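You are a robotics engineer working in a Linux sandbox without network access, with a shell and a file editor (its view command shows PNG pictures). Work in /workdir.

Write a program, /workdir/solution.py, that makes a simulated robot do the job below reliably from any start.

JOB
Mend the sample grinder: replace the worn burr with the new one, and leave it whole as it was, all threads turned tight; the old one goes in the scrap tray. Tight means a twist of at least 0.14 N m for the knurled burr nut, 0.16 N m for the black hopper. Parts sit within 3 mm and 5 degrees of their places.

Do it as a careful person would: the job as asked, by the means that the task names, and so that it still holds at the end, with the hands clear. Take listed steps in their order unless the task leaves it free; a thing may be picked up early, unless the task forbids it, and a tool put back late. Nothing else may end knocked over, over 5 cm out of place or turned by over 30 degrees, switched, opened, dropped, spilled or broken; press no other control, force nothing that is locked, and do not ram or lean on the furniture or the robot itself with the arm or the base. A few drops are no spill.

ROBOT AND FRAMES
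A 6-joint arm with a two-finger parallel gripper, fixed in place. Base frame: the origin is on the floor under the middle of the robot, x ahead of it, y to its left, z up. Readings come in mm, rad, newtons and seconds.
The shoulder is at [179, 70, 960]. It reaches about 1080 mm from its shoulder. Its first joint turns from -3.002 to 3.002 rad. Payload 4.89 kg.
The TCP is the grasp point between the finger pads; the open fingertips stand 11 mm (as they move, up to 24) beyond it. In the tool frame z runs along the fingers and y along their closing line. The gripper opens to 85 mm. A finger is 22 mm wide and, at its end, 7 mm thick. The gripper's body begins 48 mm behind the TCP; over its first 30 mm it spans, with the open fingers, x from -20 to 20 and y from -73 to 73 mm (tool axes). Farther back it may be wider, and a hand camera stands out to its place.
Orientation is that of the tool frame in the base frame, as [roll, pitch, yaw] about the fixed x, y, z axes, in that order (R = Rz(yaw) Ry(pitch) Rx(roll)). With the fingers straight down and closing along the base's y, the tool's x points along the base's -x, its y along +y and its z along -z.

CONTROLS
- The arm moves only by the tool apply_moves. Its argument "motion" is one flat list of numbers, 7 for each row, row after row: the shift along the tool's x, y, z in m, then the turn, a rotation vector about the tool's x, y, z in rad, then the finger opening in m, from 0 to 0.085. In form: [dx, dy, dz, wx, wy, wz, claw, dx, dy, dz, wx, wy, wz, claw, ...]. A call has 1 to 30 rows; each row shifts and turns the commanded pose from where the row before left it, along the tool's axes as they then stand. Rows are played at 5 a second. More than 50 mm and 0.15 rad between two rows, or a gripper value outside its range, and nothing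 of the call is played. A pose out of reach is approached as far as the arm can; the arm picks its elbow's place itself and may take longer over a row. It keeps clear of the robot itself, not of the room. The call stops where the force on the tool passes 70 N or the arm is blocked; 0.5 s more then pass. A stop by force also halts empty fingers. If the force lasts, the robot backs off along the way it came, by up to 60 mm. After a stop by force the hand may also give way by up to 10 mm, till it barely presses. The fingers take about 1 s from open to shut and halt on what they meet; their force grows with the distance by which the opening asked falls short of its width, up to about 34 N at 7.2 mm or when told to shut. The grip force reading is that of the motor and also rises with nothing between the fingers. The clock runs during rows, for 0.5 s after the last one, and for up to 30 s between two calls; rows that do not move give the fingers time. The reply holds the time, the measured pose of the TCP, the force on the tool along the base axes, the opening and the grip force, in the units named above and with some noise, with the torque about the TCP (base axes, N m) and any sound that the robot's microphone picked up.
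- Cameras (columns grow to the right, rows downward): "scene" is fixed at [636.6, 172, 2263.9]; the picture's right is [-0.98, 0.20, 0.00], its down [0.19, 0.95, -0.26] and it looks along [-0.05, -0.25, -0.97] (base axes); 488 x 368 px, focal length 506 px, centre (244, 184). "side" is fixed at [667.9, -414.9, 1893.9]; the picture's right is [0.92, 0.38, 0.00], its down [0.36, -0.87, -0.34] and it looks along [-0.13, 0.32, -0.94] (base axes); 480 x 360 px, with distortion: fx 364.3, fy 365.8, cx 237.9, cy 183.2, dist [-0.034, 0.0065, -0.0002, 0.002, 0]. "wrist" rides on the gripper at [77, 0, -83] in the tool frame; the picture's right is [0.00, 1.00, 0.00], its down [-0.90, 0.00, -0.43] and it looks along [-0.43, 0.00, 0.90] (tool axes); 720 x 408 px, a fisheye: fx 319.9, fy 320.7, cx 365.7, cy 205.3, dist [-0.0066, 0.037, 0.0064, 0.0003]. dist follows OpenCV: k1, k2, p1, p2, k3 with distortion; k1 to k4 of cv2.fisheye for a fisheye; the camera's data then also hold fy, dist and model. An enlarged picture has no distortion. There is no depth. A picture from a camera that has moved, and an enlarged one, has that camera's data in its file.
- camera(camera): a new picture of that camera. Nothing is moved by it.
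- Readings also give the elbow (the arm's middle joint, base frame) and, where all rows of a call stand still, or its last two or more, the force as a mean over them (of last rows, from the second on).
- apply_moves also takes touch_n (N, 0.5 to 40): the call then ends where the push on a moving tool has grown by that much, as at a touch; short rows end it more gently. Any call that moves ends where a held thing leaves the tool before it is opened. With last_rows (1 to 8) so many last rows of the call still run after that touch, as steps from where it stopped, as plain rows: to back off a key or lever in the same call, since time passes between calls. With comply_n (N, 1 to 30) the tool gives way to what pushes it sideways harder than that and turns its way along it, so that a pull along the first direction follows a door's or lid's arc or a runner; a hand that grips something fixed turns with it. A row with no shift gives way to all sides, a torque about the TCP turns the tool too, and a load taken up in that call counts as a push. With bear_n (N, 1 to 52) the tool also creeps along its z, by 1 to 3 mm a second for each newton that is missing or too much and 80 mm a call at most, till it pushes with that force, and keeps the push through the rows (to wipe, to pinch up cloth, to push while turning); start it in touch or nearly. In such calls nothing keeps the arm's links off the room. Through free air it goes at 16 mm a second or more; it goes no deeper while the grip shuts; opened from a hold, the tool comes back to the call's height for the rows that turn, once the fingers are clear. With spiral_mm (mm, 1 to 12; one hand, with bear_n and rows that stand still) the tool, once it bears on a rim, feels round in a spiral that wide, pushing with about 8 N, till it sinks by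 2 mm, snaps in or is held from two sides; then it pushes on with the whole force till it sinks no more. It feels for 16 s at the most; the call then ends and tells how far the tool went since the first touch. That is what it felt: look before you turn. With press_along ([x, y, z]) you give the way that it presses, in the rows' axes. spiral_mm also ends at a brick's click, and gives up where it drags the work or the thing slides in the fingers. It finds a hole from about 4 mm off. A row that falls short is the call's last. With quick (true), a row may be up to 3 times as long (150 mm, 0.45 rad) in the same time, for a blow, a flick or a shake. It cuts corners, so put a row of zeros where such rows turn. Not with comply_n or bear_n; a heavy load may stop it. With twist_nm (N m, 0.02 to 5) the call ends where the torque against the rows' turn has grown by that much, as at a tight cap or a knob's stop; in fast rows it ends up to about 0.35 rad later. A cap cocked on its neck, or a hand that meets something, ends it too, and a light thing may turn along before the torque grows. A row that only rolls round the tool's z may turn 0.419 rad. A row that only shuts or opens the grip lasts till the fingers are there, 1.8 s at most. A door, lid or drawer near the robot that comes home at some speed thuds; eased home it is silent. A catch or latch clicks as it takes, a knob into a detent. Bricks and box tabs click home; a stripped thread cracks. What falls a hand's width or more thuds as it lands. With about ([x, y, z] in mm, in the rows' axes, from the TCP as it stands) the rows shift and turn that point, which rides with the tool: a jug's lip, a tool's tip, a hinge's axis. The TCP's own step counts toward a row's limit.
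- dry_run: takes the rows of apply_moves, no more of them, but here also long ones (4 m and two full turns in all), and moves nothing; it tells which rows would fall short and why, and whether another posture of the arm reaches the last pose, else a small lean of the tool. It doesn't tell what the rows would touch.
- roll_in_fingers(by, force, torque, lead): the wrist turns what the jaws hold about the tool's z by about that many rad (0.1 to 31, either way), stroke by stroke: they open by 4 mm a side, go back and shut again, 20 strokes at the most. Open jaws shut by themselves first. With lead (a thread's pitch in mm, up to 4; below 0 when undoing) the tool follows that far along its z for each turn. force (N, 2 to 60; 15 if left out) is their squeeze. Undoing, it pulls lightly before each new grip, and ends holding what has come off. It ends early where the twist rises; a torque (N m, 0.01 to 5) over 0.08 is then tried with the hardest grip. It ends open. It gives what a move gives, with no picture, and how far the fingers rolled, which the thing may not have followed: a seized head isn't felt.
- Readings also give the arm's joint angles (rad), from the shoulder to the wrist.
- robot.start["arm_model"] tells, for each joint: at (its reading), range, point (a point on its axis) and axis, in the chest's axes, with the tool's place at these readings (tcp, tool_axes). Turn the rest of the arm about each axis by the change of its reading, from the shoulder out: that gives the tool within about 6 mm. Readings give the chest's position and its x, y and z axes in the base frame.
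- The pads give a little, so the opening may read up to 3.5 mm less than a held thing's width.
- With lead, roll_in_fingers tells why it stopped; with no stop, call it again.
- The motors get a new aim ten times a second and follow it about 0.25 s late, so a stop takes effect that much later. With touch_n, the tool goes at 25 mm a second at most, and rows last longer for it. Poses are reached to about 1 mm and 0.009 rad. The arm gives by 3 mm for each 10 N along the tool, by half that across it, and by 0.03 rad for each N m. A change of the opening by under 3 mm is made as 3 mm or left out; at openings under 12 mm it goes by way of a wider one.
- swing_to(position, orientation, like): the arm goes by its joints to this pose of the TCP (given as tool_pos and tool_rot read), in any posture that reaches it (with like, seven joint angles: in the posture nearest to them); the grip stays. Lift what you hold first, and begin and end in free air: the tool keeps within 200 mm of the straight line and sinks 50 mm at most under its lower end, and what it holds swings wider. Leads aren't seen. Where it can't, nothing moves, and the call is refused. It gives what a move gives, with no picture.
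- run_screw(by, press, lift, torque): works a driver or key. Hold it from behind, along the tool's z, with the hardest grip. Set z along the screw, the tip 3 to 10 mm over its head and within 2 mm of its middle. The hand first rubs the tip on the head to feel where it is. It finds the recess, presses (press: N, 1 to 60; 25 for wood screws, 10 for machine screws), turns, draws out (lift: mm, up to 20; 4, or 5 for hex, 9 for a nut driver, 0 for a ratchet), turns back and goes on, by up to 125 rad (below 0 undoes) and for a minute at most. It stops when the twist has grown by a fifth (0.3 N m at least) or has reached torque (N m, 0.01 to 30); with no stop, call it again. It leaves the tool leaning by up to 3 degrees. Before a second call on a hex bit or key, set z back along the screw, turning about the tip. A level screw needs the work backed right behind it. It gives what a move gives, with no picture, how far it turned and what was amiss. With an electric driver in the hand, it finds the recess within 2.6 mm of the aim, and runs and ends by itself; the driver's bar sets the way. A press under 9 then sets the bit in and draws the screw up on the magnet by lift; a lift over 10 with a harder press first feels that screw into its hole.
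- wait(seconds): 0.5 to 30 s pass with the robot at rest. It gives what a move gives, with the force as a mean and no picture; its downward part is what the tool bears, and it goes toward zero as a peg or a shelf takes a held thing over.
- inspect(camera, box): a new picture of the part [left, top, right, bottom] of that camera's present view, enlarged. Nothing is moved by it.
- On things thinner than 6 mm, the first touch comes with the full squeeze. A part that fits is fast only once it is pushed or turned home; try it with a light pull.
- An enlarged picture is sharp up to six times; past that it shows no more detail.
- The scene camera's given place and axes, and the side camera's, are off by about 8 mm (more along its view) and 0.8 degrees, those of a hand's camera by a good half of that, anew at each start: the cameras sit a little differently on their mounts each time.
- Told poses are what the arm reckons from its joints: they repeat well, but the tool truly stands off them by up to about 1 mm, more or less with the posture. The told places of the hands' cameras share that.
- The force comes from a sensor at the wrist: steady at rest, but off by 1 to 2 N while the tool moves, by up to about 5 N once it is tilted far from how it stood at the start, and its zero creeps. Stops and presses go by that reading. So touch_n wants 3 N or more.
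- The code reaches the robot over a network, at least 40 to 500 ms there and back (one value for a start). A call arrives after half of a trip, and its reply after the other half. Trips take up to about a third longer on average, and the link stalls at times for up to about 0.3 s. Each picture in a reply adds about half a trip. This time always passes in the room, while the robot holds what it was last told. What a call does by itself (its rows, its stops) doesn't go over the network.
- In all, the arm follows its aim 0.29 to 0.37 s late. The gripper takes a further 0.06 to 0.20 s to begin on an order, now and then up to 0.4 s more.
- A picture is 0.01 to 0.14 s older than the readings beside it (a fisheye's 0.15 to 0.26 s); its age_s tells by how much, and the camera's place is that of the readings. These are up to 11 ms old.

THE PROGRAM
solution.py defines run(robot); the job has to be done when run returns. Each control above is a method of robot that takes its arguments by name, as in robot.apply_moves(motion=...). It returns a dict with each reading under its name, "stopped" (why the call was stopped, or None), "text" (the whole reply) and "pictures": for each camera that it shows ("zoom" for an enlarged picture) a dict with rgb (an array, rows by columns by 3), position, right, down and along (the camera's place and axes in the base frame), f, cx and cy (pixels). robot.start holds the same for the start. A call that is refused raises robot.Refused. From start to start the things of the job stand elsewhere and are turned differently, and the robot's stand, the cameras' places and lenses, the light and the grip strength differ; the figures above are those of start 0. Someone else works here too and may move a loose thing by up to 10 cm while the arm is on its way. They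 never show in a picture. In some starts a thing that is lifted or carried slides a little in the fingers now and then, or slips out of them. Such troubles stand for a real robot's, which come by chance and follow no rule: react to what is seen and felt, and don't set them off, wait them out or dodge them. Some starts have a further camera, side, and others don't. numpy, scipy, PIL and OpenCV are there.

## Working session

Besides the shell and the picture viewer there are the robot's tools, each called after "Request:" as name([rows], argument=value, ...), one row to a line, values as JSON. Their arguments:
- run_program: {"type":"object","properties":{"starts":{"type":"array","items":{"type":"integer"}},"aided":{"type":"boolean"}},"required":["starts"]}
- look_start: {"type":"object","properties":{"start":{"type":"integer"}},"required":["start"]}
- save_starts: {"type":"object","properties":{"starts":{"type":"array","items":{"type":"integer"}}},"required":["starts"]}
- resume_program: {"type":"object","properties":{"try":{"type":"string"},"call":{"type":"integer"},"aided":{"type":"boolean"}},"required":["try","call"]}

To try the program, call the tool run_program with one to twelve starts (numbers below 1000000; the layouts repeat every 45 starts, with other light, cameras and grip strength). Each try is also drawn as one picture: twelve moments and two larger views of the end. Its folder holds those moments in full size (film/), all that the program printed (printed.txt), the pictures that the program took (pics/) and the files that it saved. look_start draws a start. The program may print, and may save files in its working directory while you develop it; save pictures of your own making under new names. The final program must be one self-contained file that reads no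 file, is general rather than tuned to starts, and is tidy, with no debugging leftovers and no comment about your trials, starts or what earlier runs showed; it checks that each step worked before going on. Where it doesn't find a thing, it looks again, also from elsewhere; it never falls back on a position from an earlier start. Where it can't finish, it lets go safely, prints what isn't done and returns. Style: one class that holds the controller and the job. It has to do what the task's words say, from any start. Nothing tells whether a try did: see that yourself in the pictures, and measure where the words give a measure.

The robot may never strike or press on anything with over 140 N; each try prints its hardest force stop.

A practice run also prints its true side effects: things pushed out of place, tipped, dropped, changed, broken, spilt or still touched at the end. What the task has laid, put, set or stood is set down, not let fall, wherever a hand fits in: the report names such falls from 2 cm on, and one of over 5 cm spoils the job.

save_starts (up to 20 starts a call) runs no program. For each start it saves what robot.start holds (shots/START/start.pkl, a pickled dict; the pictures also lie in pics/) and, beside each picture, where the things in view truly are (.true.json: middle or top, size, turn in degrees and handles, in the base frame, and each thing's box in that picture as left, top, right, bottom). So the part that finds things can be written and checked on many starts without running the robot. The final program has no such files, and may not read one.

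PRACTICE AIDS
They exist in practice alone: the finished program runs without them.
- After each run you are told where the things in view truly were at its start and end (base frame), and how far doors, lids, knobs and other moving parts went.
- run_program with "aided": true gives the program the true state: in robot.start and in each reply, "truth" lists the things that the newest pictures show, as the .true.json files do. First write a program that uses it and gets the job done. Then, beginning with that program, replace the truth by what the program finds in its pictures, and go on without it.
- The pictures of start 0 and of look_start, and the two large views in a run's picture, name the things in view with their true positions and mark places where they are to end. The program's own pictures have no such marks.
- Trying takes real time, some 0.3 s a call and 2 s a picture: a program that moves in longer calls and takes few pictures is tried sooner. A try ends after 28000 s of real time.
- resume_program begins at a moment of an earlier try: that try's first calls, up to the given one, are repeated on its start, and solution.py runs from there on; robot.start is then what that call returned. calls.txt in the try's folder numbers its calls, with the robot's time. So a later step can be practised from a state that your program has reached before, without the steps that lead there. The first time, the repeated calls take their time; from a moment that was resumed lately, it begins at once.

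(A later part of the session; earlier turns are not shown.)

```bash
cd /workdir && cat dev/wrap.py mk.sh dev/x6.py dev/t13.py dev/t12.py; ls runs | tail
```

```text
# ---------------- dev logging
import time, pickle
NAMES={'hopper':'black hopper','ring':'red cutting ring','nut':'knurled burr nut','worn burr':'worn burr','new burr':'new burr'}
f1=lambda v,n=1:'('+' '.join(f'{x:.{n}f}' for x in np.ravel(v))+')'
class Spy:
    def __init__(s,r): s.r=r; s.start=r.start; s.Refused=r.Refused; s.truth={}; s.n=0; s.t=0; s.log=open('log.txt','w'); s.keep(r.start)
    def keep(s,rep):
        s.t=rep.get('t',s.t)
        for t in rep.get('truth') or []:
            old=s.truth.get(t['name']); s.truth[t['name']]=t
        return rep
    def say(s,*a): print(f'{s.n:4d} {s.t:6.1f}',*a,file=s.log,flush=True)
    def __getattr__(s,k):
        def call(**kw):
            s.n+=1; rep=s.keep(getattr(s.r,k)(**kw))
            extra=[x for x in rep['text'].split('\n') if x.split(':')[0] not in ('t','tool_pos','tool_rot','contact_force','ft_torque','opening','grip_force','joint angles','elbow','chest position','chest axes','mean force',"joints allow a turn about the tool's z of")] if k=='apply_moves' else []
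            extra=[x for x in extra if not x.startswith('stops so far')]
            if extra: s.say('   ~',{a:b for a,b in kw.items() if a!='motion'},' | '.join(extra).split('; the commanded')[0][:200].replace('the force on the tool changed by as much as was asked','touch'),'p',f1(rep['tool_pos']),'F',f1(rep['contact_force']),'op',rep['opening'])
            return rep
        return call
class Dbg(GrinderMender):
    meas=[]
    def tr(s,name):
        t=s.robot.truth.get(NAMES.get(name,'red cutting ring' if 0 else ''))
        return t
    def note(s,name,*a):
        if len(a)<3: return s.robot.say('   .',name,f1(a,3))
        r,q,view,c,n=a; t=s.tr(name); e=''
        if t: e='err'+f1(c-PARTS[name].height/2*n-t['centre'])+f' truetilt {t["tilt"]}'
        elif s.axis is not None: e='vs axis'+f1(c-s.on_bench(s.axis,PARTS[name].seat+PARTS[name].height))
        col=''
        if s.wood is not None:
            h=s.hue(s.sample(view,c+s.circle(np.mean(PARTS[name].radii),0,24)[None])[0][0])-s.wood; col=f1(np.median(h,0)[:2],2)+str(s.colour_fits(view,name,c,n))
        s.meas.append(dict(n=s.robot.n,name=name,r=r,q=q,c=c,normal=n,pos=view['position'],f=view['f'],cx=view['cx'],truth=t,held=s.held,pose=s.tool_pose(),mount=s.mount,axis=s.axis,bench=s.bench,wood=s.wood)); pickle.dump(s.meas,open('meas.pkl','wb'))
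        s.robot.say(f'   m {name} r={r:.2f} q={q:.2f} c={f1(c)} n={f1(np.degrees(n[:2]))}',e,col)
    def note_lie(s,name,near,floors,views,lie):
        t=s.tr(name); c=lie.foot+PARTS[name].height/2*lie.normal
        s.robot.say(f'   lie {name} score {lie.score:.2f} c={f1(c)} n={f1(lie.normal,2)} tilt {np.degrees(np.arccos(lie.normal[2])):.0f}',t and f'err {f1(c-t["centre"])} truetilt {t["tilt"]} yaw {t["yaw"]}')
        pickle.dump(dict(name=name,near=near,floors=floors,views=slim(views),mount=s.mount,axis=s.axis,bench=s.bench,wood=s.wood,truth=t,lie=vars(lie)),open(f'lie{s.robot.n:04d}.pkl','wb'))
def slim(views): return [{k:(v.astype(np.uint8) if k=='rgb' else v) for k,v in w.items() if k!='tone'} for w in views]
def traced(k,after=None):
    def f(s,*a,**kw):
        s.robot.say('>',k,*[x if isinstance(x,str) else f1(x) for x in a if isinstance(x,(str,float,int,np.ndarray))])
        try: r=getattr(GrinderMender,k)(s,*a,**kw)
        except Exception as e:
            s.robot.say('!',k,repr(e)); raise
        if after: s.robot.say('<',k,after(s,r))
        return r
    setattr(Dbg,k,f)
for k in 'search_grinder lose remove discard turn_over lay_down changes find_spot fit pick put_aside put_in_tray set_down unscrew tighten screw_on find_loose wide_survey clear_hand'.split(): traced(k)
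traced('study_grinder',lambda s,r:f'mount {f1(s.mount[:3])} {f1(np.degrees(s.mount[3:]),2)} axis {f1(s.axis)}')
traced('prepare',lambda s,r:f'card {s.card and (f1(s.card.centre),f1(s.card.axes[:2,1],2),round(float(s.card.score),2))} true {s.robot.truth.get("grinder leaflet",{}).get("centre")} tray {f1(s.tray.centre)} {s.tray.score:.2f} true {s.robot.truth.get("scrap",{}).get("top")}')
traced('find_tray',lambda s,r:f'tray {f1(s.tray.centre)} {s.tray.score:.2f} true {s.robot.truth.get("scrap",{}).get("top")}')
traced('look_at_grinder',lambda s,r:f'axis {f1(s.axis)}')
traced('look_in_hand',lambda s,r:f'{r} foot {f1(s.hold.foot)} n {f1(np.degrees(s.hold.normal[:2]))}')
traced('insert',lambda s,r:f'foot-axis {f1(s.held_foot()-s.axis)} F {f1(s.reading["contact_force"])} aimerr {f1(s.tool_pose()[0]-s.aim[0])}')
def _roll(s,a,*b,**kw):
    r=GrinderMender.roll(s,a,*b,**kw)
    if kw: s.robot.say(f'   roll {a:.1f} p-axis {f1(s.tool_pose()[0]-s.axis)} F {f1(s.reading["contact_force"])} Tz {s.reading["ft_torque"][2]} op {s.reading["opening"]} gf {s.reading["grip_force"]}')
    return r
Dbg.roll=_roll
def _card(s,views):
    pickle.dump(dict(views=[{k:(v.astype(np.uint8) if k=='rgb' else v) for k,v in w.items() if k!='tone'} for w in views],mount=s.mount,axis=s.axis,bench=s.bench,truth=s.robot.truth),open('survey.pkl','wb'))
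    return GrinderMender.spot_card(s,views)
Dbg.spot_card=_card
def run(robot):
    spy=Spy(robot); d=Dbg(spy); d.run(); import resource; spy.say('cpu',round(time.process_time()),'MB',resource.getrusage(0).ru_maxrss//1024)
#!/bin/bash
cd /workdir; cat dev/main.py dev/wrap.py $1 > solution.py; python3 -c "import ast;ast.parse(open('solution.py').read())"

def run(robot):
    spy=Spy(robot); d=Dbg(spy); T=spy.truth
    rng=np.random.default_rng(int(abs(robot.start['pictures']['scene']['position'][0]*1000))+SEED)
    plain=spy.apply_moves; drops=[]
    def apply_moves(motion,**kw):
        rows=np.array(motion).reshape(-1,7); moving=np.flatnonzero(np.abs(rows[:,:6]).sum(1)>0)
        if d.held and not kw and not d.retries and RATE and not d.held_askew() and rng.random()<1-(1-RATE)**len(moving):
            k=rng.choice(moving); name=d.held; claw=rows[0,6]
            rows=np.vstack([rows,np.zeros((3,7))])[:k+3]; rows[k:,6]=min(PARTS[name].width+18,85)/1000
            plain(motion=[float(x) for x in rows.ravel()]); spy.wait(seconds=.5)
            p=plain(motion=[0.,0,0,0,0,0,rows[-1,6]]*2)
            spy.wait(seconds=2); spy.camera(camera='scene'); spy.camera(camera='wrist'); t=T[NAMES[name]]
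            spy.say('DROP',name,'from',f1(np.array(p['tool_pos'])-d.axis,0),'to',f1(np.array(t['centre'])-d.axis,0),'tilt',t['tilt'])
            return dict(p,opening=0.)
        return plain(motion=motion,**kw)
    spy.apply_moves=apply_moves
    d.run()
SEED=1; RATE=1/60
import pickle,sys,glob,numpy as np,time
sys.path.insert(0,'dev'); import main
from multiprocessing import Pool
def one(f):
    d=pickle.load(open(f,'rb'))
    g=main.GrinderMender.__new__(main.GrinderMender); g.mount=d['mount']; g.axis=d['axis']; g.bench=d['bench']; g.wood=d["wood"]; g.places={}
    notes=[]; g.note=lambda *a:notes.append(round(float(a[1]),2))
    views=[dict(v,rgb=v['rgb'].astype(np.float32),tone=np.sqrt(v['rgb'].astype(np.float32)+4)) for v in d['views']]
    t0=time.process_time(); lie=g.find_lie(views,d['name'],d['near'],d['floors']); t=d['truth']
    az=np.degrees(np.arctan2(lie.normal[1],lie.normal[0]))
    return f"{f[5:]} {d['name']} sc {lie.score:.2f} tilt {np.degrees(np.arccos(lie.normal[2])):.0f}/{t['tilt']} az {az:.0f}/{t['yaw']} err {np.round(g.middle(d['name'],lie)-t['centre'],1)} {notes} cpu {time.process_time()-t0:.0f}"
if __name__=='__main__':
    fs=sorted(sum([glob.glob(a) for a in sys.argv[1:]],[]))
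    with Pool(4) as p:
        for r in p.imap(one,fs): print(r)
import pickle,sys,glob,numpy as np,cv2
from PIL import Image
rows=[]
for f in sys.argv[1:]:
    d=pickle.load(open(f,'rb')); ims=[]
    sys.path.insert(0,'dev'); import main
    g=main.GrinderMender.__new__(main.GrinderMender); g.mount=d['mount']
    P=main.PARTS[d['name']]; l=d['lie']; c=l['foot']+P.height/2*l['normal']
    for v in d['views']:
        p=g.project(v,c); o,_=g.camera_pose(v); r=int(v['f']*(np.hypot(P.outer,P.height/2)+5)/np.linalg.norm(c-o))
        ims.append(cv2.resize(cv2.getRectSubPix(v['rgb'],(2*r,2*r),(float(p[0]),float(p[1]))),(190,190),interpolation=cv2.INTER_AREA))
    rows.append(np.hstack(ims))
if len(rows)%2: rows.append(rows[0]*0)
Image.fromarray(np.vstack([np.hstack(rows[i:i+2]) for i in range(0,len(rows),2)])).save('m.png')
025_start22
025_start23
025_start24
025_start25
025_start26
025_start27
025_start28
025_start29
025_start30
025_start31
```

```bash
cd /workdir && ls runs/025_start21 && cut -c1-220 runs/025_start21/log.txt | sed -n '1,400p' | grep -v "   roll\|torque" | tail -n 130; cat runs/025_start21/printed.txt
```

```text
calls.txt
film
film.png
lie0167.pkl
lie0187.pkl
lie0195.pkl
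lie0215.pkl
lie0234.pkl
lie0255.pkl
lie0263.pkl
lie0287.pkl
lie0298.pkl
lie0310.pkl
lie0321.pkl
lie0340.pkl
lie0352.pkl
lie0360.pkl
log.txt
meas.pkl
pics
printed.txt
solution.py
survey.pkl
  54  129.6 > look_in_hand
  55  129.6    m hopper r=0.74 q=0.98 c=(654.5 -266.8 1019.1) n=(0.2 0.1) vs axis(180.3 83.9 -112.1) (-0.10 -0.22)True
  55  129.6 < look_in_hand True foot (0.7 -0.1 72.2) n (0.2 -0.1)
  56  133.4    ~ {'touch_n': 4.0} stopped in row 12: touch p (654.0 -266.2 982.9) F (-0.9 0.3 0.6) op 57.5
  58  136.9 > remove ring
  58  136.9 > find_spot ring
  60  143.2    . bare (1.000)
  60  143.2 > look_at_grinder (0.0)
  62  146.7    m nut r=0.90 q=0.98 c=(474.3 -351.2 1091.8) n=(0.0 0.0) vs axis(-0.0 -0.4 -0.5) (0.08 0.83)True
  62  146.7 < look_at_grinder axis (474.2 -351.1 910.3)
  66  159.1    ~ {} stopped in row 6: the held thing left the tool p (474.3 -350.9 1138.1) F (-0.2 0.2 -0.5) op 42.8
  66  159.1 > lose ring (474.3 -350.9 1138.1)
  66  159.1 ! remove InterruptedError('the ring slipped out of the fingers')
  66  159.1 > clear_hand
  68  162.1 > remove ring
  68  162.1 > search_grinder ring
  70  164.5    m ring r=0.97 q=0.98 c=(474.9 -350.8 1077.2) n=(0.0 -0.0) vs axis(0.6 0.4 -0.1) (0.87 -0.10)True
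  70  164.5 > look_at_grinder (0.0)
  72  167.2    m nut r=0.92 q=0.97 c=(474.0 -351.0 1091.9) n=(0.0 0.0) vs axis(-0.2 0.2 -0.3) (0.06 0.82)True
  72  167.2 < look_at_grinder axis (474.0 -350.9 910.3)
  76  180.0 > put_aside
  76  180.0 > set_down (642.3 -398.8 910.3) (-0.4)
  77  185.3 > look_in_hand
  78  185.3    m ring r=0.89 q=0.98 c=(643.3 -398.7 966.0) n=(-0.2 -0.2) vs axis(169.3 -47.7 -111.3) (0.85 -0.10)True
  78  185.3 < look_in_hand True foot (0.0 0.5 34.2) n (0.0 -0.2)
  79  189.2    ~ {'touch_n': 4.0} stopped in row 13: touch p (642.2 -399.3 944.6) F (0.0 -0.3 0.7) op 51.7
  81  192.5 > remove nut
  81  192.5 > find_spot nut
  83  195.6    . bare (1.000)
  83  195.6 > look_at_grinder (-2.8)
  85  202.6    m nut r=0.91 q=0.98 c=(474.3 -350.8 1092.9) n=(0.0 0.0) vs axis(0.3 0.2 0.6) (0.09 0.84)True
  85  202.6 < look_at_grinder axis (474.2 -350.8 910.3)
  88  211.7 > unscrew nut
 121  295.4 > put_aside
 121  295.4 > set_down (570.3 -206.8 910.3) (0.4)
 122  302.4 > look_in_hand
 123  302.4    m nut r=0.74 q=0.98 c=(570.8 -206.3 948.6) n=(0.3 -0.1) vs axis(96.5 144.4 -143.7) (0.13 1.00)True
 123  302.4 < look_in_hand True foot (-0.4 0.6 26.2) n (-0.2 0.3)
 124  306.3    ~ {'touch_n': 4.0} stopped in row 12: touch p (569.7 -207.6 936.8) F (-0.3 0.1 0.3) op 20.9
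 126  309.6 > discard worn burr
 126  309.6 > find_tray
 128  313.2    . tray (1.159)
 128  313.2 < find_tray tray (769.3 -323.3 932.3) 1.16 true None
 128  313.2 > look_at_grinder (0.0)
 130  317.4    m neck r=0.94 q=1.00 c=(474.3 -350.6 1057.9) n=(0.0 0.0) vs axis(0.0 0.1 1.0) (-0.16 -0.23)True
 130  317.4 < look_at_grinder axis (474.3 -350.7 910.3)
 134  329.1 > put_in_tray
 134  329.1 > set_down (769.3 -323.3 914.3) (0.9)
 135  335.1 > look_in_hand
 136  335.1    m worn burr r=0.80 q=1.00 c=(769.5 -322.0 962.2) n=(0.8 0.7) vs axis(295.2 28.7 -115.1) (0.26 0.35)True
 136  335.1 < look_in_hand True foot (-0.4 0.0 27.6) n (-1.1 0.2)
 137  339.1    ~ {'touch_n': 4.0} stopped in row 13: touch p (768.9 -322.8 942.0) F (0.2 -0.1 1.0) op 33.6
 139  342.3 > find_tray
 141  345.6    . tray (1.145)
 141  345.6 < find_tray tray (769.3 -323.3 932.3) 1.15 true None
 142  345.6    m worn burr r=0.89 q=1.00 c=(770.8 -322.6 933.7) n=(0.0 0.0) vs axis(296.5 28.1 -143.5) (0.25 0.36)True
 142  345.6 > fit new burr
 142  345.6 > look_at_grinder
 144  350.3    m neck r=0.91 q=1.00 c=(474.1 -350.5 1057.6) n=(0.0 0.0) vs axis(-0.2 0.2 0.6) (-0.17 -0.23)True
 144  350.3 < look_at_grinder axis (474.1 -350.6 910.3)
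 144  350.3 > pick new burr
 144  350.3 > find_loose new burr
 147  354.5    m new burr r=0.95 q=1.00 c=(570.7 -131.9 929.7) n=(0.0 0.0) vs axis(96.6 218.7 -147.6) (-0.19 -0.28)True
 149  359.8    m new burr r=0.94 q=1.00 c=(570.6 -130.3 932.0) n=(0.0 0.0) vs axis(96.5 220.3 -145.2) (-0.19 -0.30)True
 154  372.5    ~ {} stopped in row 7: the held thing left the tool p (591.0 -192.2 1001.3) F (-0.2 0.4 -0.6) op 23.7
 154  372.5 > lose new burr (591.0 -192.2 1001.3)
 154  372.5 ! fit InterruptedError('the new burr slipped out of the fingers')
 154  372.5 > clear_hand
 156  377.2 > fit new burr
 156  377.2 > pick new burr
 156  377.2 > find_loose new burr
 159  381.7    m new burr r=0.59 q=0.93 c=(572.9 -211.7 901.7) n=(0.0 0.0) vs axis(98.8 138.9 -175.6) (0.09 0.88)False
 167  402.6    lie new burr score 0.74 c=(585.9 -184.5 922.3) n=(0.00 0.00 -1.00) tilt 180 None
 167  402.6 > turn_over new burr
 171  429.0 > lay_down
 173  439.0    ~ {'touch_n': 4.0} stopped in row 13: touch p (449.8 -166.6 932.8) F (-1.5 -0.8 -0.9) op 33.6
 179  449.5    m new burr r=0.52 q=0.95 c=(586.8 -214.0 901.9) n=(0.0 0.0) vs axis(112.6 136.6 -175.4) (0.10 0.90)False
 187  470.5    lie new burr score 0.49 c=(432.3 -171.7 925.1) n=(-0.88 -0.34 -0.34) tilt 110 None
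 195  500.8    lie new burr score 0.47 c=(432.3 -170.8 925.1) n=(-0.88 -0.34 -0.34) tilt 110 None
 195  500.8 > turn_over new burr
 199  530.0 > lay_down
 201  538.2    ~ {'touch_n': 4.0} stopped in row 13: touch p (641.1 -155.8 933.5) F (-2.0 -0.8 -0.1) op 33.6
 207  548.3    m new burr r=0.91 q=1.00 c=(634.1 -161.7 929.4) n=(0.0 0.0) vs axis(160.0 188.9 -147.9) (-0.18 -0.28)True
 215  569.2    lie new burr score 0.75 c=(633.0 -161.1 922.3) n=(0.00 0.00 1.00) tilt 0 None
 217  590.1    m new burr r=0.91 q=1.00 c=(633.2 -162.7 931.9) n=(0.0 0.0) vs axis(159.1 187.8 -145.4) (-0.16 -0.20)True
 221  600.2    ~ {} stopped in row 2: the held thing left the tool p (632.8 -161.2 958.1) F (-0.5 0.3 -0.6) op 24.4
 221  600.2 > lose new burr (632.8 -161.2 958.1)
 221  600.2 ! pick InterruptedError('the new burr slipped out of the fingers')
 221  600.2 ! fit InterruptedError('the new burr slipped out of the fingers')
 221  600.2 > clear_hand
 223  605.4 > fit new burr
 223  605.4 > pick new burr
 223  605.4 > find_loose new burr
 226  609.3    m new burr r=0.89 q=1.00 c=(634.5 -161.1 929.4) n=(0.0 0.0) vs axis(160.4 189.4 -147.9) (-0.18 -0.27)True
 234  630.2    lie new burr score 0.77 c=(633.5 -161.4 922.3) n=(0.00 0.00 1.00) tilt 0 None
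 236  649.5    m new burr r=0.79 q=1.00 c=(634.7 -161.5 932.1) n=(0.0 0.0) vs axis(160.6 189.0 -145.2) (-0.16 -0.17)True
 241  662.8    ~ {} stopped in row 9: the held thing left the tool p (571.5 -234.9 1024.9) F (-0.8 0.3 0.4) op 20.9
 241  662.8 > lose new burr (571.5 -234.9 1024.9)
 241  662.8 ! fit InterruptedError('the new burr slipped out of the fingers')
 241  662.8 > clear_hand
 243  667.0 > fit new burr
 243  667.0 > pick new burr
 243  667.0 > find_loose new burr
 246  670.0    m new burr r=0.59 q=0.98 c=(574.0 -207.7 900.3) n=(0.0 0.0) vs axis(99.9 142.9 -176.9) (0.04 0.77)False
 247  670.0    m new burr r=0.40 q=0.56 c=(611.1 -222.1 935.3) n=(0.0 0.0) vs axis(137.0 128.5 -141.9) (0.02 0.03)False
 255  691.4    lie new burr score 0.53 c=(621.7 -228.9 925.1) n=(0.75 -0.57 -0.34) tilt 110 None
 263  720.7    lie new burr score 0.39 c=(622.5 -228.1 925.1) n=(0.80 -0.49 -0.34) tilt 110 None
 263  720.7 > changes new burr
 278  766.6    m new burr r=0.61 q=0.99 c=(581.2 -203.2 897.3) n=(0.0 0.0) vs axis(107.1 147.4 -180.0) (-0.23 -0.00)True
 279  766.6    m new burr r=0.42 q=0.47 c=(603.7 -223.7 945.7) n=(0.0 0.0) vs axis(129.6 126.9 -131.5) (-0.02 -0.01)False
 287  788.0    lie new burr score 0.34 c=(446.6 -283.3 935.1) n=(-0.69 0.63 -0.34) tilt 110 None
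 290  805.2    m new burr r=0.92 q=0.99 c=(772.6 -323.7 933.8) n=(0.0 0.0) vs axis(298.5 26.9 -143.4) (0.25 0.36)False
 298  826.0    lie new burr score 0.30 c=(703.0 -291.6 931.1) n=(0.49 -0.80 -0.34) tilt 110 None
 301  847.0    m new burr r=0.63 q=0.99 c=(581.7 -197.6 897.3) n=(0.0 0.0) vs axis(107.6 153.0 -180.0) (-0.23 -0.08)True
 302  847.0    m new burr r=0.28 q=0.40 c=(616.8 -219.6 921.6) n=(0.0 0.0) vs axis(142.7 131.0 -155.7) (-0.03 -0.03)False
 310  869.6    lie new burr score 0.29 c=(498.8 -331.4 931.1) n=(-0.92 0.17 -0.34) tilt 110 None
 313  889.2    m new burr r=0.61 q=0.99 c=(585.1 -201.4 896.9) n=(0.0 0.0) vs axis(111.0 149.1 -180.4) (-0.09 0.61)False
 321  910.1    lie new burr score 0.32 c=(466.7 -274.1 925.1) n=(-0.80 0.49 -0.34) tilt 110 None
 321  910.1 > wide_survey
 332  949.6    m new burr r=0.89 q=0.97 c=(770.8 -323.0 934.4) n=(0.0 0.0) vs axis(296.7 27.6 -142.9) (0.25 0.34)False
 340  970.6    lie new burr score 0.33 c=(763.3 -306.7 925.1) n=(-0.57 0.75 -0.34) tilt 110 None
 343  989.2    m new burr r=0.59 q=0.93 c=(574.2 -209.9 901.1) n=(0.0 0.0) vs axis(100.1 140.6 -176.2) (0.07 0.82)False
 344  989.2    m new burr r=0.33 q=0.51 c=(612.9 -222.3 927.7) n=(0.0 0.0) vs axis(138.8 128.3 -149.6) (0.01 0.04)False
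 352 1010.8    lie new burr score 0.54 c=(622.2 -228.5 925.1) n=(0.80 -0.49 -0.34) tilt 110 None
 360 1042.5    lie new burr score 0.39 c=(623.0 -227.6 925.1) n=(0.80 -0.49 -0.34) tilt 110 None
 360 1042.5 ! find_loose RuntimeError('the new burr was not found on the bench')
 360 1042.5 ! pick RuntimeError('the new burr was not found on the bench')
 360 1042.5 ! fit RuntimeError('the new burr was not found on the bench')
 360 1042.5 > clear_hand
 362 1060.8 cpu 202 MB 338
Setback: the ring slipped out of the fingers.
Setback: the new burr slipped out of the fingers.
Setback: the new burr slipped out of the fingers.
Setback: the new burr slipped out of the fingers.
Giving up: the new burr was not found on the bench. Not done: fit the new burr, fit the nut, fit the ring, fit the hopper, check the tray.
```

```bash
cd /workdir && grep -h "slipped" runs/0{19,20,25}_*/printed.txt | sort | uniq -c; grep -c "" runs/025_*/printed.txt; nproc; free -g
```

```text
      5 Setback: the new burr slipped out of the fingers.
      1 Setback: the ring slipped out of the fingers.
      2 Trying again: the hopper slipped out of the fingers.
      1 Trying again: the nut slipped out of the fingers.
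      2 Trying again: the ring slipped out of the fingers.
      1 Trying again: the worn burr slipped out of the fingers.
runs/025_start20/printed.txt:1
runs/025_start21/printed.txt:5
runs/025_start22/printed.txt:1
runs/025_start23/printed.txt:1
runs/025_start24/printed.txt:3
runs/025_start25/printed.txt:1
runs/025_start26/printed.txt:1
runs/025_start27/printed.txt:1
runs/025_start28/printed.txt:1
runs/025_start29/printed.txt:1
runs/025_start30/printed.txt:1
runs/025_start31/printed.txt:1
2
               total        used        free      shared  buff/cache   available
Mem:               3           0           3           0           0           3
Swap:              0           0           0
```

```bash
cd /workdir && python3 - <<'E'
import glob,re
for f in sorted(glob.glob('runs/0{19,20,25}_*/log.txt'))+sorted(glob.glob('runs/019_*/log.txt')+glob.glob('runs/020_*/log.txt')+glob.glob('runs/025_*/log.txt')):
    name=None; out=[]
    for l in open(f):
        m=re.search(r'   m (hopper|ring|nut|worn burr|new burr)',l)
        if m: name=m.group(1)
        m=re.search(r'look_in_hand (\w+) foot \((.*?)\) n \((.*?)\)',l)
        if m:
            x,y,z=map(float,m.group(2).split()); n=list(map(float,m.group(3).split()))
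            g={'hopper':72,'ring':34,'nut':26}.get(name,27.5)
            if abs(z-g)>1.6 or abs(x)>2 or abs(y)>2 or max(map(abs,n))>2.5 or m.group(1)=='False': out.append(f'{name}:{m.group(1)[0]} x{x} y{y} dz{z-g:.1f} n{n}')
        if 'left the tool' in l: out.append('LEFT '+l.split('row')[1][:3]+l.split('op')[-1].strip())
        if '! ' in l and 'slipped' in l and (' fit ' in l or ' remove ' in l or ' discard ' in l): out.append(l.split("'")[1][4:-27])
    if out: print(f[5:-8],out)
E
```

```text
019_start11 ['new burr:T x1.0 y0.4 dz0.3 n[-9.8, -0.1]']
019_start14 ['new burr:T x1.8 y0.2 dz3.0 n[-1.5, 0.3]']
019_start19 ['new burr:T x1.2 y-0.2 dz0.3 n[-5.7, -0.2]', 'LEFT  7:11.7', 'nut']
019_start3 ['LEFT  9:23.7', 'worn burr', 'worn burr:T x-2.0 y-0.5 dz0.7 n[14.6, 0.3]']
019_start6 ['new burr:T x1.5 y-0.5 dz0.0 n[-10.5, 0.1]']
019_start7 ['hopper:T x0.9 y0.6 dz6.1 n[-0.1, 0.0]', 'LEFT  6:41.1', 'ring', 'worn burr:T x1.2 y-0.2 dz2.2 n[-1.6, 0.3]']
019_start9 ['LEFT  1342.8', 'ring', 'nut:T x-0.1 y0.3 dz1.4 n[-4.8, 0.1]', 'LEFT  1048.8', 'hopper']
020_start45 ['LEFT  9:48.7', 'hopper']
020_start56 ['new burr:T x1.5 y0.1 dz1.5 n[-10.0, 0.1]']
025_start20 ['new burr:T x-1.1 y-0.5 dz1.1 n[8.0, 0.6]']
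025_start21 ['LEFT  6:42.8', 'ring', 'LEFT  7:23.7', 'new burr', 'LEFT  2:24.4', 'new burr', 'LEFT  9:20.9', 'new burr']
025_start23 ['new burr:T x0.4 y-0.2 dz0.4 n[-6.1, 0.0]']
025_start24 ['worn burr:T x1.2 y-0.4 dz2.0 n[-1.2, 0.2]', 'LEFT  3023.9', 'new burr', 'LEFT  5:24.4', 'new burr']
025_start26 ['worn burr:T x0.8 y-0.2 dz2.7 n[-1.1, -0.0]']
025_start29 ['new burr:T x-0.4 y-0.2 dz0.7 n[2.8, -0.0]']
```

```bash
cd /workdir && cut -c1-200 runs/025_start24/log.txt | grep -v "   roll\|torque" | sed -n '/fit new burr/,/fit nut/p'; grep -n "" runs/025_start21/calls.txt | sed -n '148,156p;217,222p;236,242p' | cut -c1-260
```

```text
 132  313.5 > fit new burr
 132  313.5 > look_at_grinder
 134  317.5    m neck r=0.95 q=1.00 c=(622.8 -305.7 1058.1) n=(0.0 0.0) vs axis(-0.4 0.5 0.9) (-0.17 -0.23)True
 134  317.5 < look_at_grinder axis (622.8 -305.8 910.5)
 134  317.5 > pick new burr
 134  317.5 > find_loose new burr
 137  321.3    m new burr r=0.93 q=1.00 c=(703.8 -120.9 930.1) n=(0.0 0.0) vs axis(81.0 184.9 -147.4) (-0.17 -0.28)True
 139  325.6    m new burr r=0.90 q=1.00 c=(704.3 -119.9 932.8) n=(0.0 0.0) vs axis(81.5 185.9 -144.6) (-0.17 -0.24)True
 144  341.9    ~ {} stopped in row 30: the held thing left the tool p (623.5 -306.5 1130.4) F (-0.1 0.3 0.3) op 23.9
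 144  341.9 > lose new burr (623.5 -306.5 1130.4)
 144  341.9 ! fit InterruptedError('the new burr slipped out of the fingers')
 144  341.9 > clear_hand
 146  344.8 > fit new burr
 146  344.8 > search_grinder new burr
 148  347.4    m new burr r=0.63 q=0.88 c=(624.1 -306.3 1075.4) n=(0.0 0.0) vs axis(1.3 -0.5 -2.0) (-0.14 -0.15)True
 148  347.4 > look_at_grinder (0.0)
 150  350.8    m neck r=0.96 q=1.00 c=(622.9 -305.8 1058.2) n=(0.0 0.0) vs axis(0.1 -0.0 1.0) (-0.17 -0.24)True
 150  350.8 < look_at_grinder axis (622.9 -305.9 910.5)
 154  362.1    ~ {} stopped in row 5: the held thing left the tool p (622.5 -305.6 1121.7) F (-1.1 0.6 0.1) op 24.4
 154  362.1 > lose new burr (622.5 -305.6 1121.7)
 154  362.1 ! fit InterruptedError('the new burr slipped out of the fingers')
 154  362.1 > clear_hand
 156  365.0 > fit new burr
 156  365.0 > search_grinder new burr
 158  367.5    m new burr r=0.52 q=0.92 c=(623.6 -307.2 1075.8) n=(0.0 0.0) vs axis(0.7 -1.3 -1.7) (-0.17 -0.23)True
 158  367.5 > look_at_grinder (0.0)
 160  370.0    m neck r=0.96 q=1.00 c=(623.0 -306.0 1057.9) n=(0.0 0.0) vs axis(0.1 -0.1 0.8) (-0.17 -0.23)True
 160  370.0 < look_at_grinder axis (623.1 -306.1 910.5)
 165  383.2 > look_in_hand
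 166  383.2    m new burr r=0.82 q=1.00 c=(623.3 -306.5 1126.3) n=(1.0 -0.8) vs axis(0.2 -0.5 48.8) (-0.16 -0.19)True
 166  383.2 < look_in_hand True foot (0.1 -0.5 27.6) n (-0.9 0.1)
 166  383.2 > insert new burr (0.0)
 168  389.9    ~ {'touch_n': 4.0} stopped in row 18: touch p (622.9 -305.5 1081.5) F (-0.6 0.2 0.7) op 33.6
 168  389.9 < insert foot-axis (-0.2 0.1 143.4) F (-0.6 0.2 0.7) aimerr (-0.2 0.1 0.2)
 172  395.2    m new burr r=0.52 q=0.90 c=(624.1 -307.1 1075.5) n=(0.0 0.0) vs axis(1.0 -1.0 -1.9) (-0.17 -0.24)True
 172  395.2 > fit nut
148:148 359.8 s apply_moves
149:149 360.1 s inspect
150:150 362.4 s apply_moves
151:151 366.2 s apply_moves
152:152 368.9 s apply_moves
153:153 370.3 s apply_moves
154:154 372.5 s apply_moves
155:155 374.4 s apply_moves
156:156 377.2 s apply_moves
217:217 590.4 s inspect
218:218 592.6 s apply_moves
219:219 596.5 s apply_moves
220:220 598.5 s apply_moves
221:221 600.2 s apply_moves
222:222 602.0 s apply_moves
236:236 649.8 s inspect
237:237 652.1 s apply_moves
238:238 655.9 s apply_moves
239:239 658.6 s apply_moves
240:240 660.0 s apply_moves
241:241 662.8 s apply_moves
242:242 664.6 s apply_moves
```

```bash
cd /workdir && python3 - <<'E'
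import glob,re
for f in sorted(glob.glob('runs/019_*/log.txt')+glob.glob('runs/020_*/log.txt')+glob.glob('runs/025_*/log.txt')):
    name=None; out=[]; mode=None
    for l in open(f):
        m=re.search(r'   m (hopper|ring|nut|worn burr|new burr)',l)
        if m: name=m.group(1)
        if '> set_down' in l: mode='set'
        if '> insert' in l: mode='ins'; last=None
        m=re.search(r'touch p \((.*?)\)',l)
        if m and mode=='set':
            z=float(m.group(1).split()[2])-910; g={'hopper':72,'ring':34,'nut':26,'worn burr':31.5}.get(name,27.5)
            out.append(f'{name[0]}{z-g:.1f}'); mode=None
        if m and mode=='ins': last=float(m.group(1).split()[2])-910
        if '< insert' in l and last:
            g={'hopper':72+140.5,'ring':34+135,'nut':26+174.3}.get(name,27.5+143)
            out.append(f'{name[:2].upper()}{last-g:.1f}'); mode=None
        if 'left the tool' in l: out.append('LEFT')
    print(f[5:-8],*out)
E
```

```text
019_start10 h-0.8 r-0.7 n-0.8 w0.1 NE-1.0 NU-0.7 RI-0.8 HO-1.4
019_start11 h1.7 r1.6 n1.6 w3.1 NE2.2 NU2.9 RI2.1 HO1.4
019_start14 h0.4 r-0.1 n0.1 w0.1 NE24.1 NU-0.2 RI0.3 HO0.2
019_start15 h0.2 r0.4 n-0.3 w0.0 NE0.5 NU0.8 RI1.3 HO0.4
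019_start17 h0.5 r0.8 n0.7 w0.7 NE-0.1 NU1.0 RI0.6 HO0.3
019_start18 h0.6 r0.8 n0.0 w0.7 NE0.7 NU0.8 RI0.5 HO0.2
019_start19 h-0.2 r-0.1 n0.3 w-0.1 NE0.0 LEFT NU0.2 RI-0.5 HO0.3
019_start3 h0.8 r0.3 n0.4 LEFT w-5.0 w0.9 w-1.6 NE0.3 NU0.9 RI1.4 HO0.7
019_start6 h0.5 r0.1 n0.6 w0.1 NE0.1 NU0.7 RI0.5 HO-0.4
019_start7 h6.1 LEFT r0.8 n0.8 w3.3 NE0.5 NU0.1 RI0.3 HO0.3
019_start8 h0.9 r1.6 n1.4 w1.8 NE1.1 NU1.3 RI0.3 HO0.2
019_start9 h0.3 LEFT r-0.4 n-0.1 w0.1 NE-0.5 NU0.8 RI-0.9 LEFT HO-0.7
020_start45 h0.4 r-0.1 n0.7 w-0.2 NE0.9 NU0.6 RI0.4 LEFT HO0.1
020_start46 h0.6 r0.6 n0.5 w-0.1 NE0.5 NU0.7 RI1.0 HO-0.4
020_start47 h1.0 r1.2 n0.0 w1.2 NE0.8 NU0.5 RI1.0 HO-0.1
020_start48 h1.2 r1.0 n0.8 w1.4 NE0.4 NU1.6 RI1.2 HO0.2
020_start49 h-0.2 r-0.1 n-1.0 w-0.6 NE-0.1 NU-0.4 RI-0.8 HO-0.8
020_start50 h0.5 r0.1 n0.5 w0.5 NE0.7 NU1.1 RI0.6 HO0.0
020_start51 h0.3 r0.9 n-0.2 w0.3 NE1.2 NU0.2 RI0.4 HO0.0
020_start52 h-0.2 r0.4 n-0.1 w0.1 NE-0.1 NU0.4 RI-0.3 HO-0.4
020_start53 h0.1 r-0.1 n0.6 w0.0 NE0.2 NU0.4 RI0.1 HO0.4
020_start54 h0.5 r-0.3 n-0.1 w0.8 NE0.4 NU0.7 RI0.9 HO-0.4
020_start55 h1.1 r1.1 n0.7 w2.1 NE1.6 NU1.7 RI0.9 HO0.4
020_start56 h0.0 r-0.1 n0.6 w1.1 NE1.2 NU1.3 RI0.6 HO0.5
025_start20 h0.0 r-0.6 n-0.1 w-0.3 NE0.1 NU-0.0 RI-0.5 HO-0.7
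025_start21 h0.9 LEFT r0.6 n0.8 w0.5 LEFT LEFT LEFT
025_start22 h0.0 r-0.1 n0.1 w-0.5 NE-1.2 NU0.3 RI-0.2 HO-0.5
025_start23 h0.3 r-0.3 n0.2 w-0.1 NE0.3 NU1.4 RI-0.2 HO-0.4
025_start24 h1.0 r0.3 n0.7 w3.4 LEFT LEFT NE1.0 NU1.1 RI0.6 HO0.4
025_start25 h0.3 r0.3 n-0.1 w0.2 NE-0.2 NU0.4 RI0.3 HO0.2
025_start26 h0.2 r0.7 n0.0 w3.5 NE0.7 NU0.8 RI0.1 HO0.7
025_start27 h0.8 r0.3 n0.5 w0.5 NE1.1 NU0.6 RI0.9 HO0.2
025_start28 h0.9 r0.3 n0.8 w0.3 NE0.2 NU1.2 RI-0.3 HO-0.1
025_start29 h0.3 r0.3 n0.1 w-0.6 NE0.7 NU0.5 RI0.9 HO-0.1
025_start30 h0.5 r0.7 n0.0 w0.2 NE0.5 NU0.7 RI0.5 HO0.3
025_start31 h0.9 r0.6 n0.0 w0.9 NE1.0 NU1.0 RI0.7 HO-0.1
```

```bash
cd /workdir && grep -H "   lie " runs/02[1-5]_*/log.txt | sed 's/runs\///; s/\/log.txt://' | awk '{print}' | grep "new burr" | cut -c1-170
```

```text
021_start63 165  358.2    lie new burr score 0.60 c=(830.0 -287.7 927.3) n=(0.80 -0.49 -0.34) tilt 110 err (0.0 -1.7 -0.7) truetilt 110 yaw -133.0
021_start63 183  425.0    lie new burr score 0.58 c=(830.9 -285.2 927.3) n=(0.80 -0.49 -0.34) tilt 110 err (-0.1 -1.2 -1.7) truetilt 111 yaw -134.0
021_start63 200  482.3    lie new burr score 0.54 c=(830.9 -283.5 927.3) n=(0.75 -0.57 -0.34) tilt 110 err (-0.1 -1.5 -1.7) truetilt 111 yaw -136.0
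021_start91 186  417.8    lie new burr score 0.73 c=(550.6 -196.0 922.3) n=(0.00 0.00 1.00) tilt 0 err (0.6 0.0 0.3) truetilt 0 yaw -131.0
021_start92 204  500.3    lie new burr score 0.58 c=(560.1 -91.3 924.7) n=(-0.17 0.92 -0.34) tilt 110 err (0.1 -0.3 0.7) truetilt 110 yaw -168.0
021_start92 221  558.8    lie new burr score 0.55 c=(586.5 -97.4 924.7) n=(-0.80 0.49 -0.34) tilt 110 err (0.5 0.6 0.7) truetilt 110 yaw -119.0
021_start92 241  625.2    lie new burr score 0.78 c=(619.5 -82.3 921.9) n=(0.00 0.00 1.00) tilt 0 err (-0.5 -1.3 -0.1) truetilt 0 yaw -47.0
024_start96 319  937.1    lie new burr score 0.80 c=(644.1 -76.2 921.7) n=(0.00 0.00 1.00) tilt 0 err (0.1 -1.2 -0.3) truetilt 0 yaw -118.0
025_start21 167  402.6    lie new burr score 0.74 c=(585.9 -184.5 922.3) n=(0.00 0.00 -1.00) tilt 180 None
025_start21 187  470.5    lie new burr score 0.49 c=(432.3 -171.7 925.1) n=(-0.88 -0.34 -0.34) tilt 110 None
025_start21 195  500.8    lie new burr score 0.47 c=(432.3 -170.8 925.1) n=(-0.88 -0.34 -0.34) tilt 110 None
025_start21 215  569.2    lie new burr score 0.75 c=(633.0 -161.1 922.3) n=(0.00 0.00 1.00) tilt 0 None
025_start21 234  630.2    lie new burr score 0.77 c=(633.5 -161.4 922.3) n=(0.00 0.00 1.00) tilt 0 None
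025_start21 255  691.4    lie new burr score 0.53 c=(621.7 -228.9 925.1) n=(0.75 -0.57 -0.34) tilt 110 None
025_start21 263  720.7    lie new burr score 0.39 c=(622.5 -228.1 925.1) n=(0.80 -0.49 -0.34) tilt 110 None
025_start21 287  788.0    lie new burr score 0.34 c=(446.6 -283.3 935.1) n=(-0.69 0.63 -0.34) tilt 110 None
025_start21 298  826.0    lie new burr score 0.30 c=(703.0 -291.6 931.1) n=(0.49 -0.80 -0.34) tilt 110 None
025_start21 310  869.6    lie new burr score 0.29 c=(498.8 -331.4 931.1) n=(-0.92 0.17 -0.34) tilt 110 None
025_start21 321  910.1    lie new burr score 0.32 c=(466.7 -274.1 925.1) n=(-0.80 0.49 -0.34) tilt 110 None
025_start21 340  970.6    lie new burr score 0.33 c=(763.3 -306.7 925.1) n=(-0.57 0.75 -0.34) tilt 110 None
025_start21 352 1010.8    lie new burr score 0.54 c=(622.2 -228.5 925.1) n=(0.80 -0.49 -0.34) tilt 110 None
025_start21 360 1042.5    lie new burr score 0.39 c=(623.0 -227.6 925.1) n=(0.80 -0.49 -0.34) tilt 110 None
```

```bash
cd /workdir && grep -H "   lie " runs/02[2-5]_*/log.txt | sed 's/runs\///; s/\/log.txt://' | grep -v "new burr" | awk '{for(i=1;i<=NF;i++) if($i=="score") s=$(i+1); if (s<0.62) print}' | cut -c1-170; sed -n '/fit new burr/,/fit nut/p' runs/019_start14/log.txt | cut -c1-200
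```

```text
024_start95 153  318.4    lie worn burr score 0.29 c=(815.4 -318.8 924.8) n=(0.00 0.94 -0.34) tilt 110 err (15.4 50.2 2.8) truetilt 0 yaw 90.0
024_start96 155  367.6    lie nut score 0.35 c=(713.5 -279.3 920.0) n=(0.64 -0.77 0.00) tilt 90 err (-60.5 69.7 -0.0) truetilt 90 yaw 16.0
024_start96 178  424.3    lie nut score 0.36 c=(617.1 -176.8 920.0) n=(-0.71 -0.71 0.00) tilt 90 err (-156.9 172.2 0.0) truetilt 90 yaw 16.0
024_start96 189  480.7    lie nut score 0.31 c=(816.4 -129.0 920.0) n=(0.00 1.00 0.00) tilt 90 err (42.4 220.0 0.0) truetilt 90 yaw 16.0
024_start96 201  531.7    lie nut score 0.39 c=(713.1 -278.0 920.0) n=(0.71 0.71 0.00) tilt 90 err (-60.9 71.0 0.0) truetilt 90 yaw 16.0
024_start96 211  576.5    lie nut score 0.37 c=(642.4 -202.7 920.0) n=(-0.64 -0.77 0.00) tilt 90 err (-131.6 146.3 -0.0) truetilt 90 yaw 16.0
024_start96 232  650.9    lie nut score 0.26 c=(606.9 -32.0 930.0) n=(-0.17 -0.98 0.00) tilt 90 err (-167.1 317.0 10.0) truetilt 90 yaw 16.0
024_start98 302  674.8    lie hopper score 0.47 c=(721.4 -345.0 952.5) n=(0.00 0.00 1.00) tilt 0 err (-0.6 -20.0 8.5) truetilt 96 yaw 5.0
024_start99  73  157.0    lie hopper score 0.25 c=(672.6 -436.8 952.2) n=(-0.96 -0.26 -0.12) tilt 97 err (-106.4 -0.8 8.2) truetilt 97 yaw -105.0
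024_start99  99  218.9    lie hopper score 0.39 c=(806.4 -344.6 956.6) n=(0.00 0.00 -1.00) tilt 180 err (27.4 91.4 12.6) truetilt 97 yaw -105.0
024_start99 112  250.8    lie hopper score 0.56 c=(776.6 -433.6 944.1) n=(0.99 -0.09 -0.12) tilt 97 err (-2.4 2.4 0.1) truetilt 97 yaw -105.0
024_start99 133  314.4    lie hopper score 0.57 c=(774.3 -433.6 944.2) n=(0.99 0.00 -0.12) tilt 97 err (-1.7 1.4 0.2) truetilt 96 yaw -99.0
024_start99 153  389.4    lie hopper score 0.55 c=(774.3 -429.0 944.2) n=(0.99 0.00 -0.12) tilt 97 err (-1.7 2.0 0.2) truetilt 96 yaw -97.0
024_start99 161  413.6    lie hopper score 0.55 c=(774.3 -426.7 944.2) n=(0.99 0.00 -0.12) tilt 97 err (-1.7 4.3 0.2) truetilt 96 yaw -97.0
024_start99 181  494.9    lie hopper score 0.55 c=(774.3 -426.7 944.1) n=(0.99 0.09 -0.12) tilt 97 err (-1.7 4.3 0.1) truetilt 96 yaw -97.0
024_start99 200  555.9    lie hopper score 0.55 c=(774.3 -426.7 944.1) n=(0.99 0.09 -0.12) tilt 97 err (-1.7 4.3 0.1) truetilt 96 yaw -97.0
024_start99 208  579.8    lie hopper score 0.55 c=(774.3 -426.7 944.1) n=(0.99 0.09 -0.12) tilt 97 err (-1.7 4.3 0.1) truetilt 96 yaw -97.0
 132  278.5 > fit new burr
 132  278.5 > look_at_grinder
 134  281.8    m neck r=0.85 q=0.84 c=(465.4 -275.1 1054.5) n=(0.0 0.0) vs axis(0.5 0.2 -2.2) (-0.18 -0.26)True
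 134  281.8 < look_at_grinder axis (465.4 -275.0 910.0)
 134  281.8 > pick new burr
 134  281.8 > find_loose new burr
 137  285.2    m new burr r=0.93 q=1.00 c=(680.1 -102.7 928.8) n=(0.0 0.0) err(1.1 0.3 -5.2) truetilt 0 (-0.20 -0.31)True
 139  288.8    m new burr r=0.88 q=1.00 c=(680.2 -101.4 931.0) n=(0.0 0.0) err(1.2 1.6 -3.0) truetilt 0 (-0.17 -0.26)True
 144  303.7 > look_in_hand
 145  303.7    m new burr r=0.61 q=1.00 c=(465.4 -275.9 1122.1) n=(1.6 0.1) err(-1.0 0.0 -0.9) truetilt 0 (-0.16 -0.20)True
 145  303.7 < look_in_hand True foot (1.8 0.2 30.5) n (-1.5 0.3)
 145  303.7 > insert new burr (0.8)
 147  306.9    ~ {'touch_n': 4.0} stopped in row 5: touch p (466.1 -275.8 1118.0) F (0.4 0.4 -1.1) op 32.5
 148  308.8    ~ {'touch_n': 4.0} stopped in row 7: touch p (465.5 -275.5 1106.3) F (-2.2 -0.9 -1.8) op 32.5
 149  310.0    ~ {'touch_n': 4.0} stopped in row 3: touch p (465.4 -275.4 1105.1) F (0.4 0.6 -1.5) op 32.5
 150  311.1    ~ {'touch_n': 4.0} stopped in row 2: touch p (465.4 -275.3 1104.6) F (-3.0 -0.2 -1.7) op 32.5
 151  331.8    ~ {'bear_n': 8, 'spiral_mm': 3} the tool went since the first touch: [-0.8, -1.2, -5.3] p (464.8 -276.6 1078.5) F (-0.6 12.7 8.8) op 32.5
 152  332.7 < insert foot-axis (-1.7 -0.6 137.8) F (-0.5 7.6 5.2) aimerr (-0.0 -0.8 -1.2)
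 156  337.6    m new burr r=0.74 q=0.81 c=(465.9 -275.6 1075.5) n=(0.0 0.0) err(0.9 0.4 -1.5) truetilt 0 (-0.14 -0.18)True
 156  337.6 > fit nut
```

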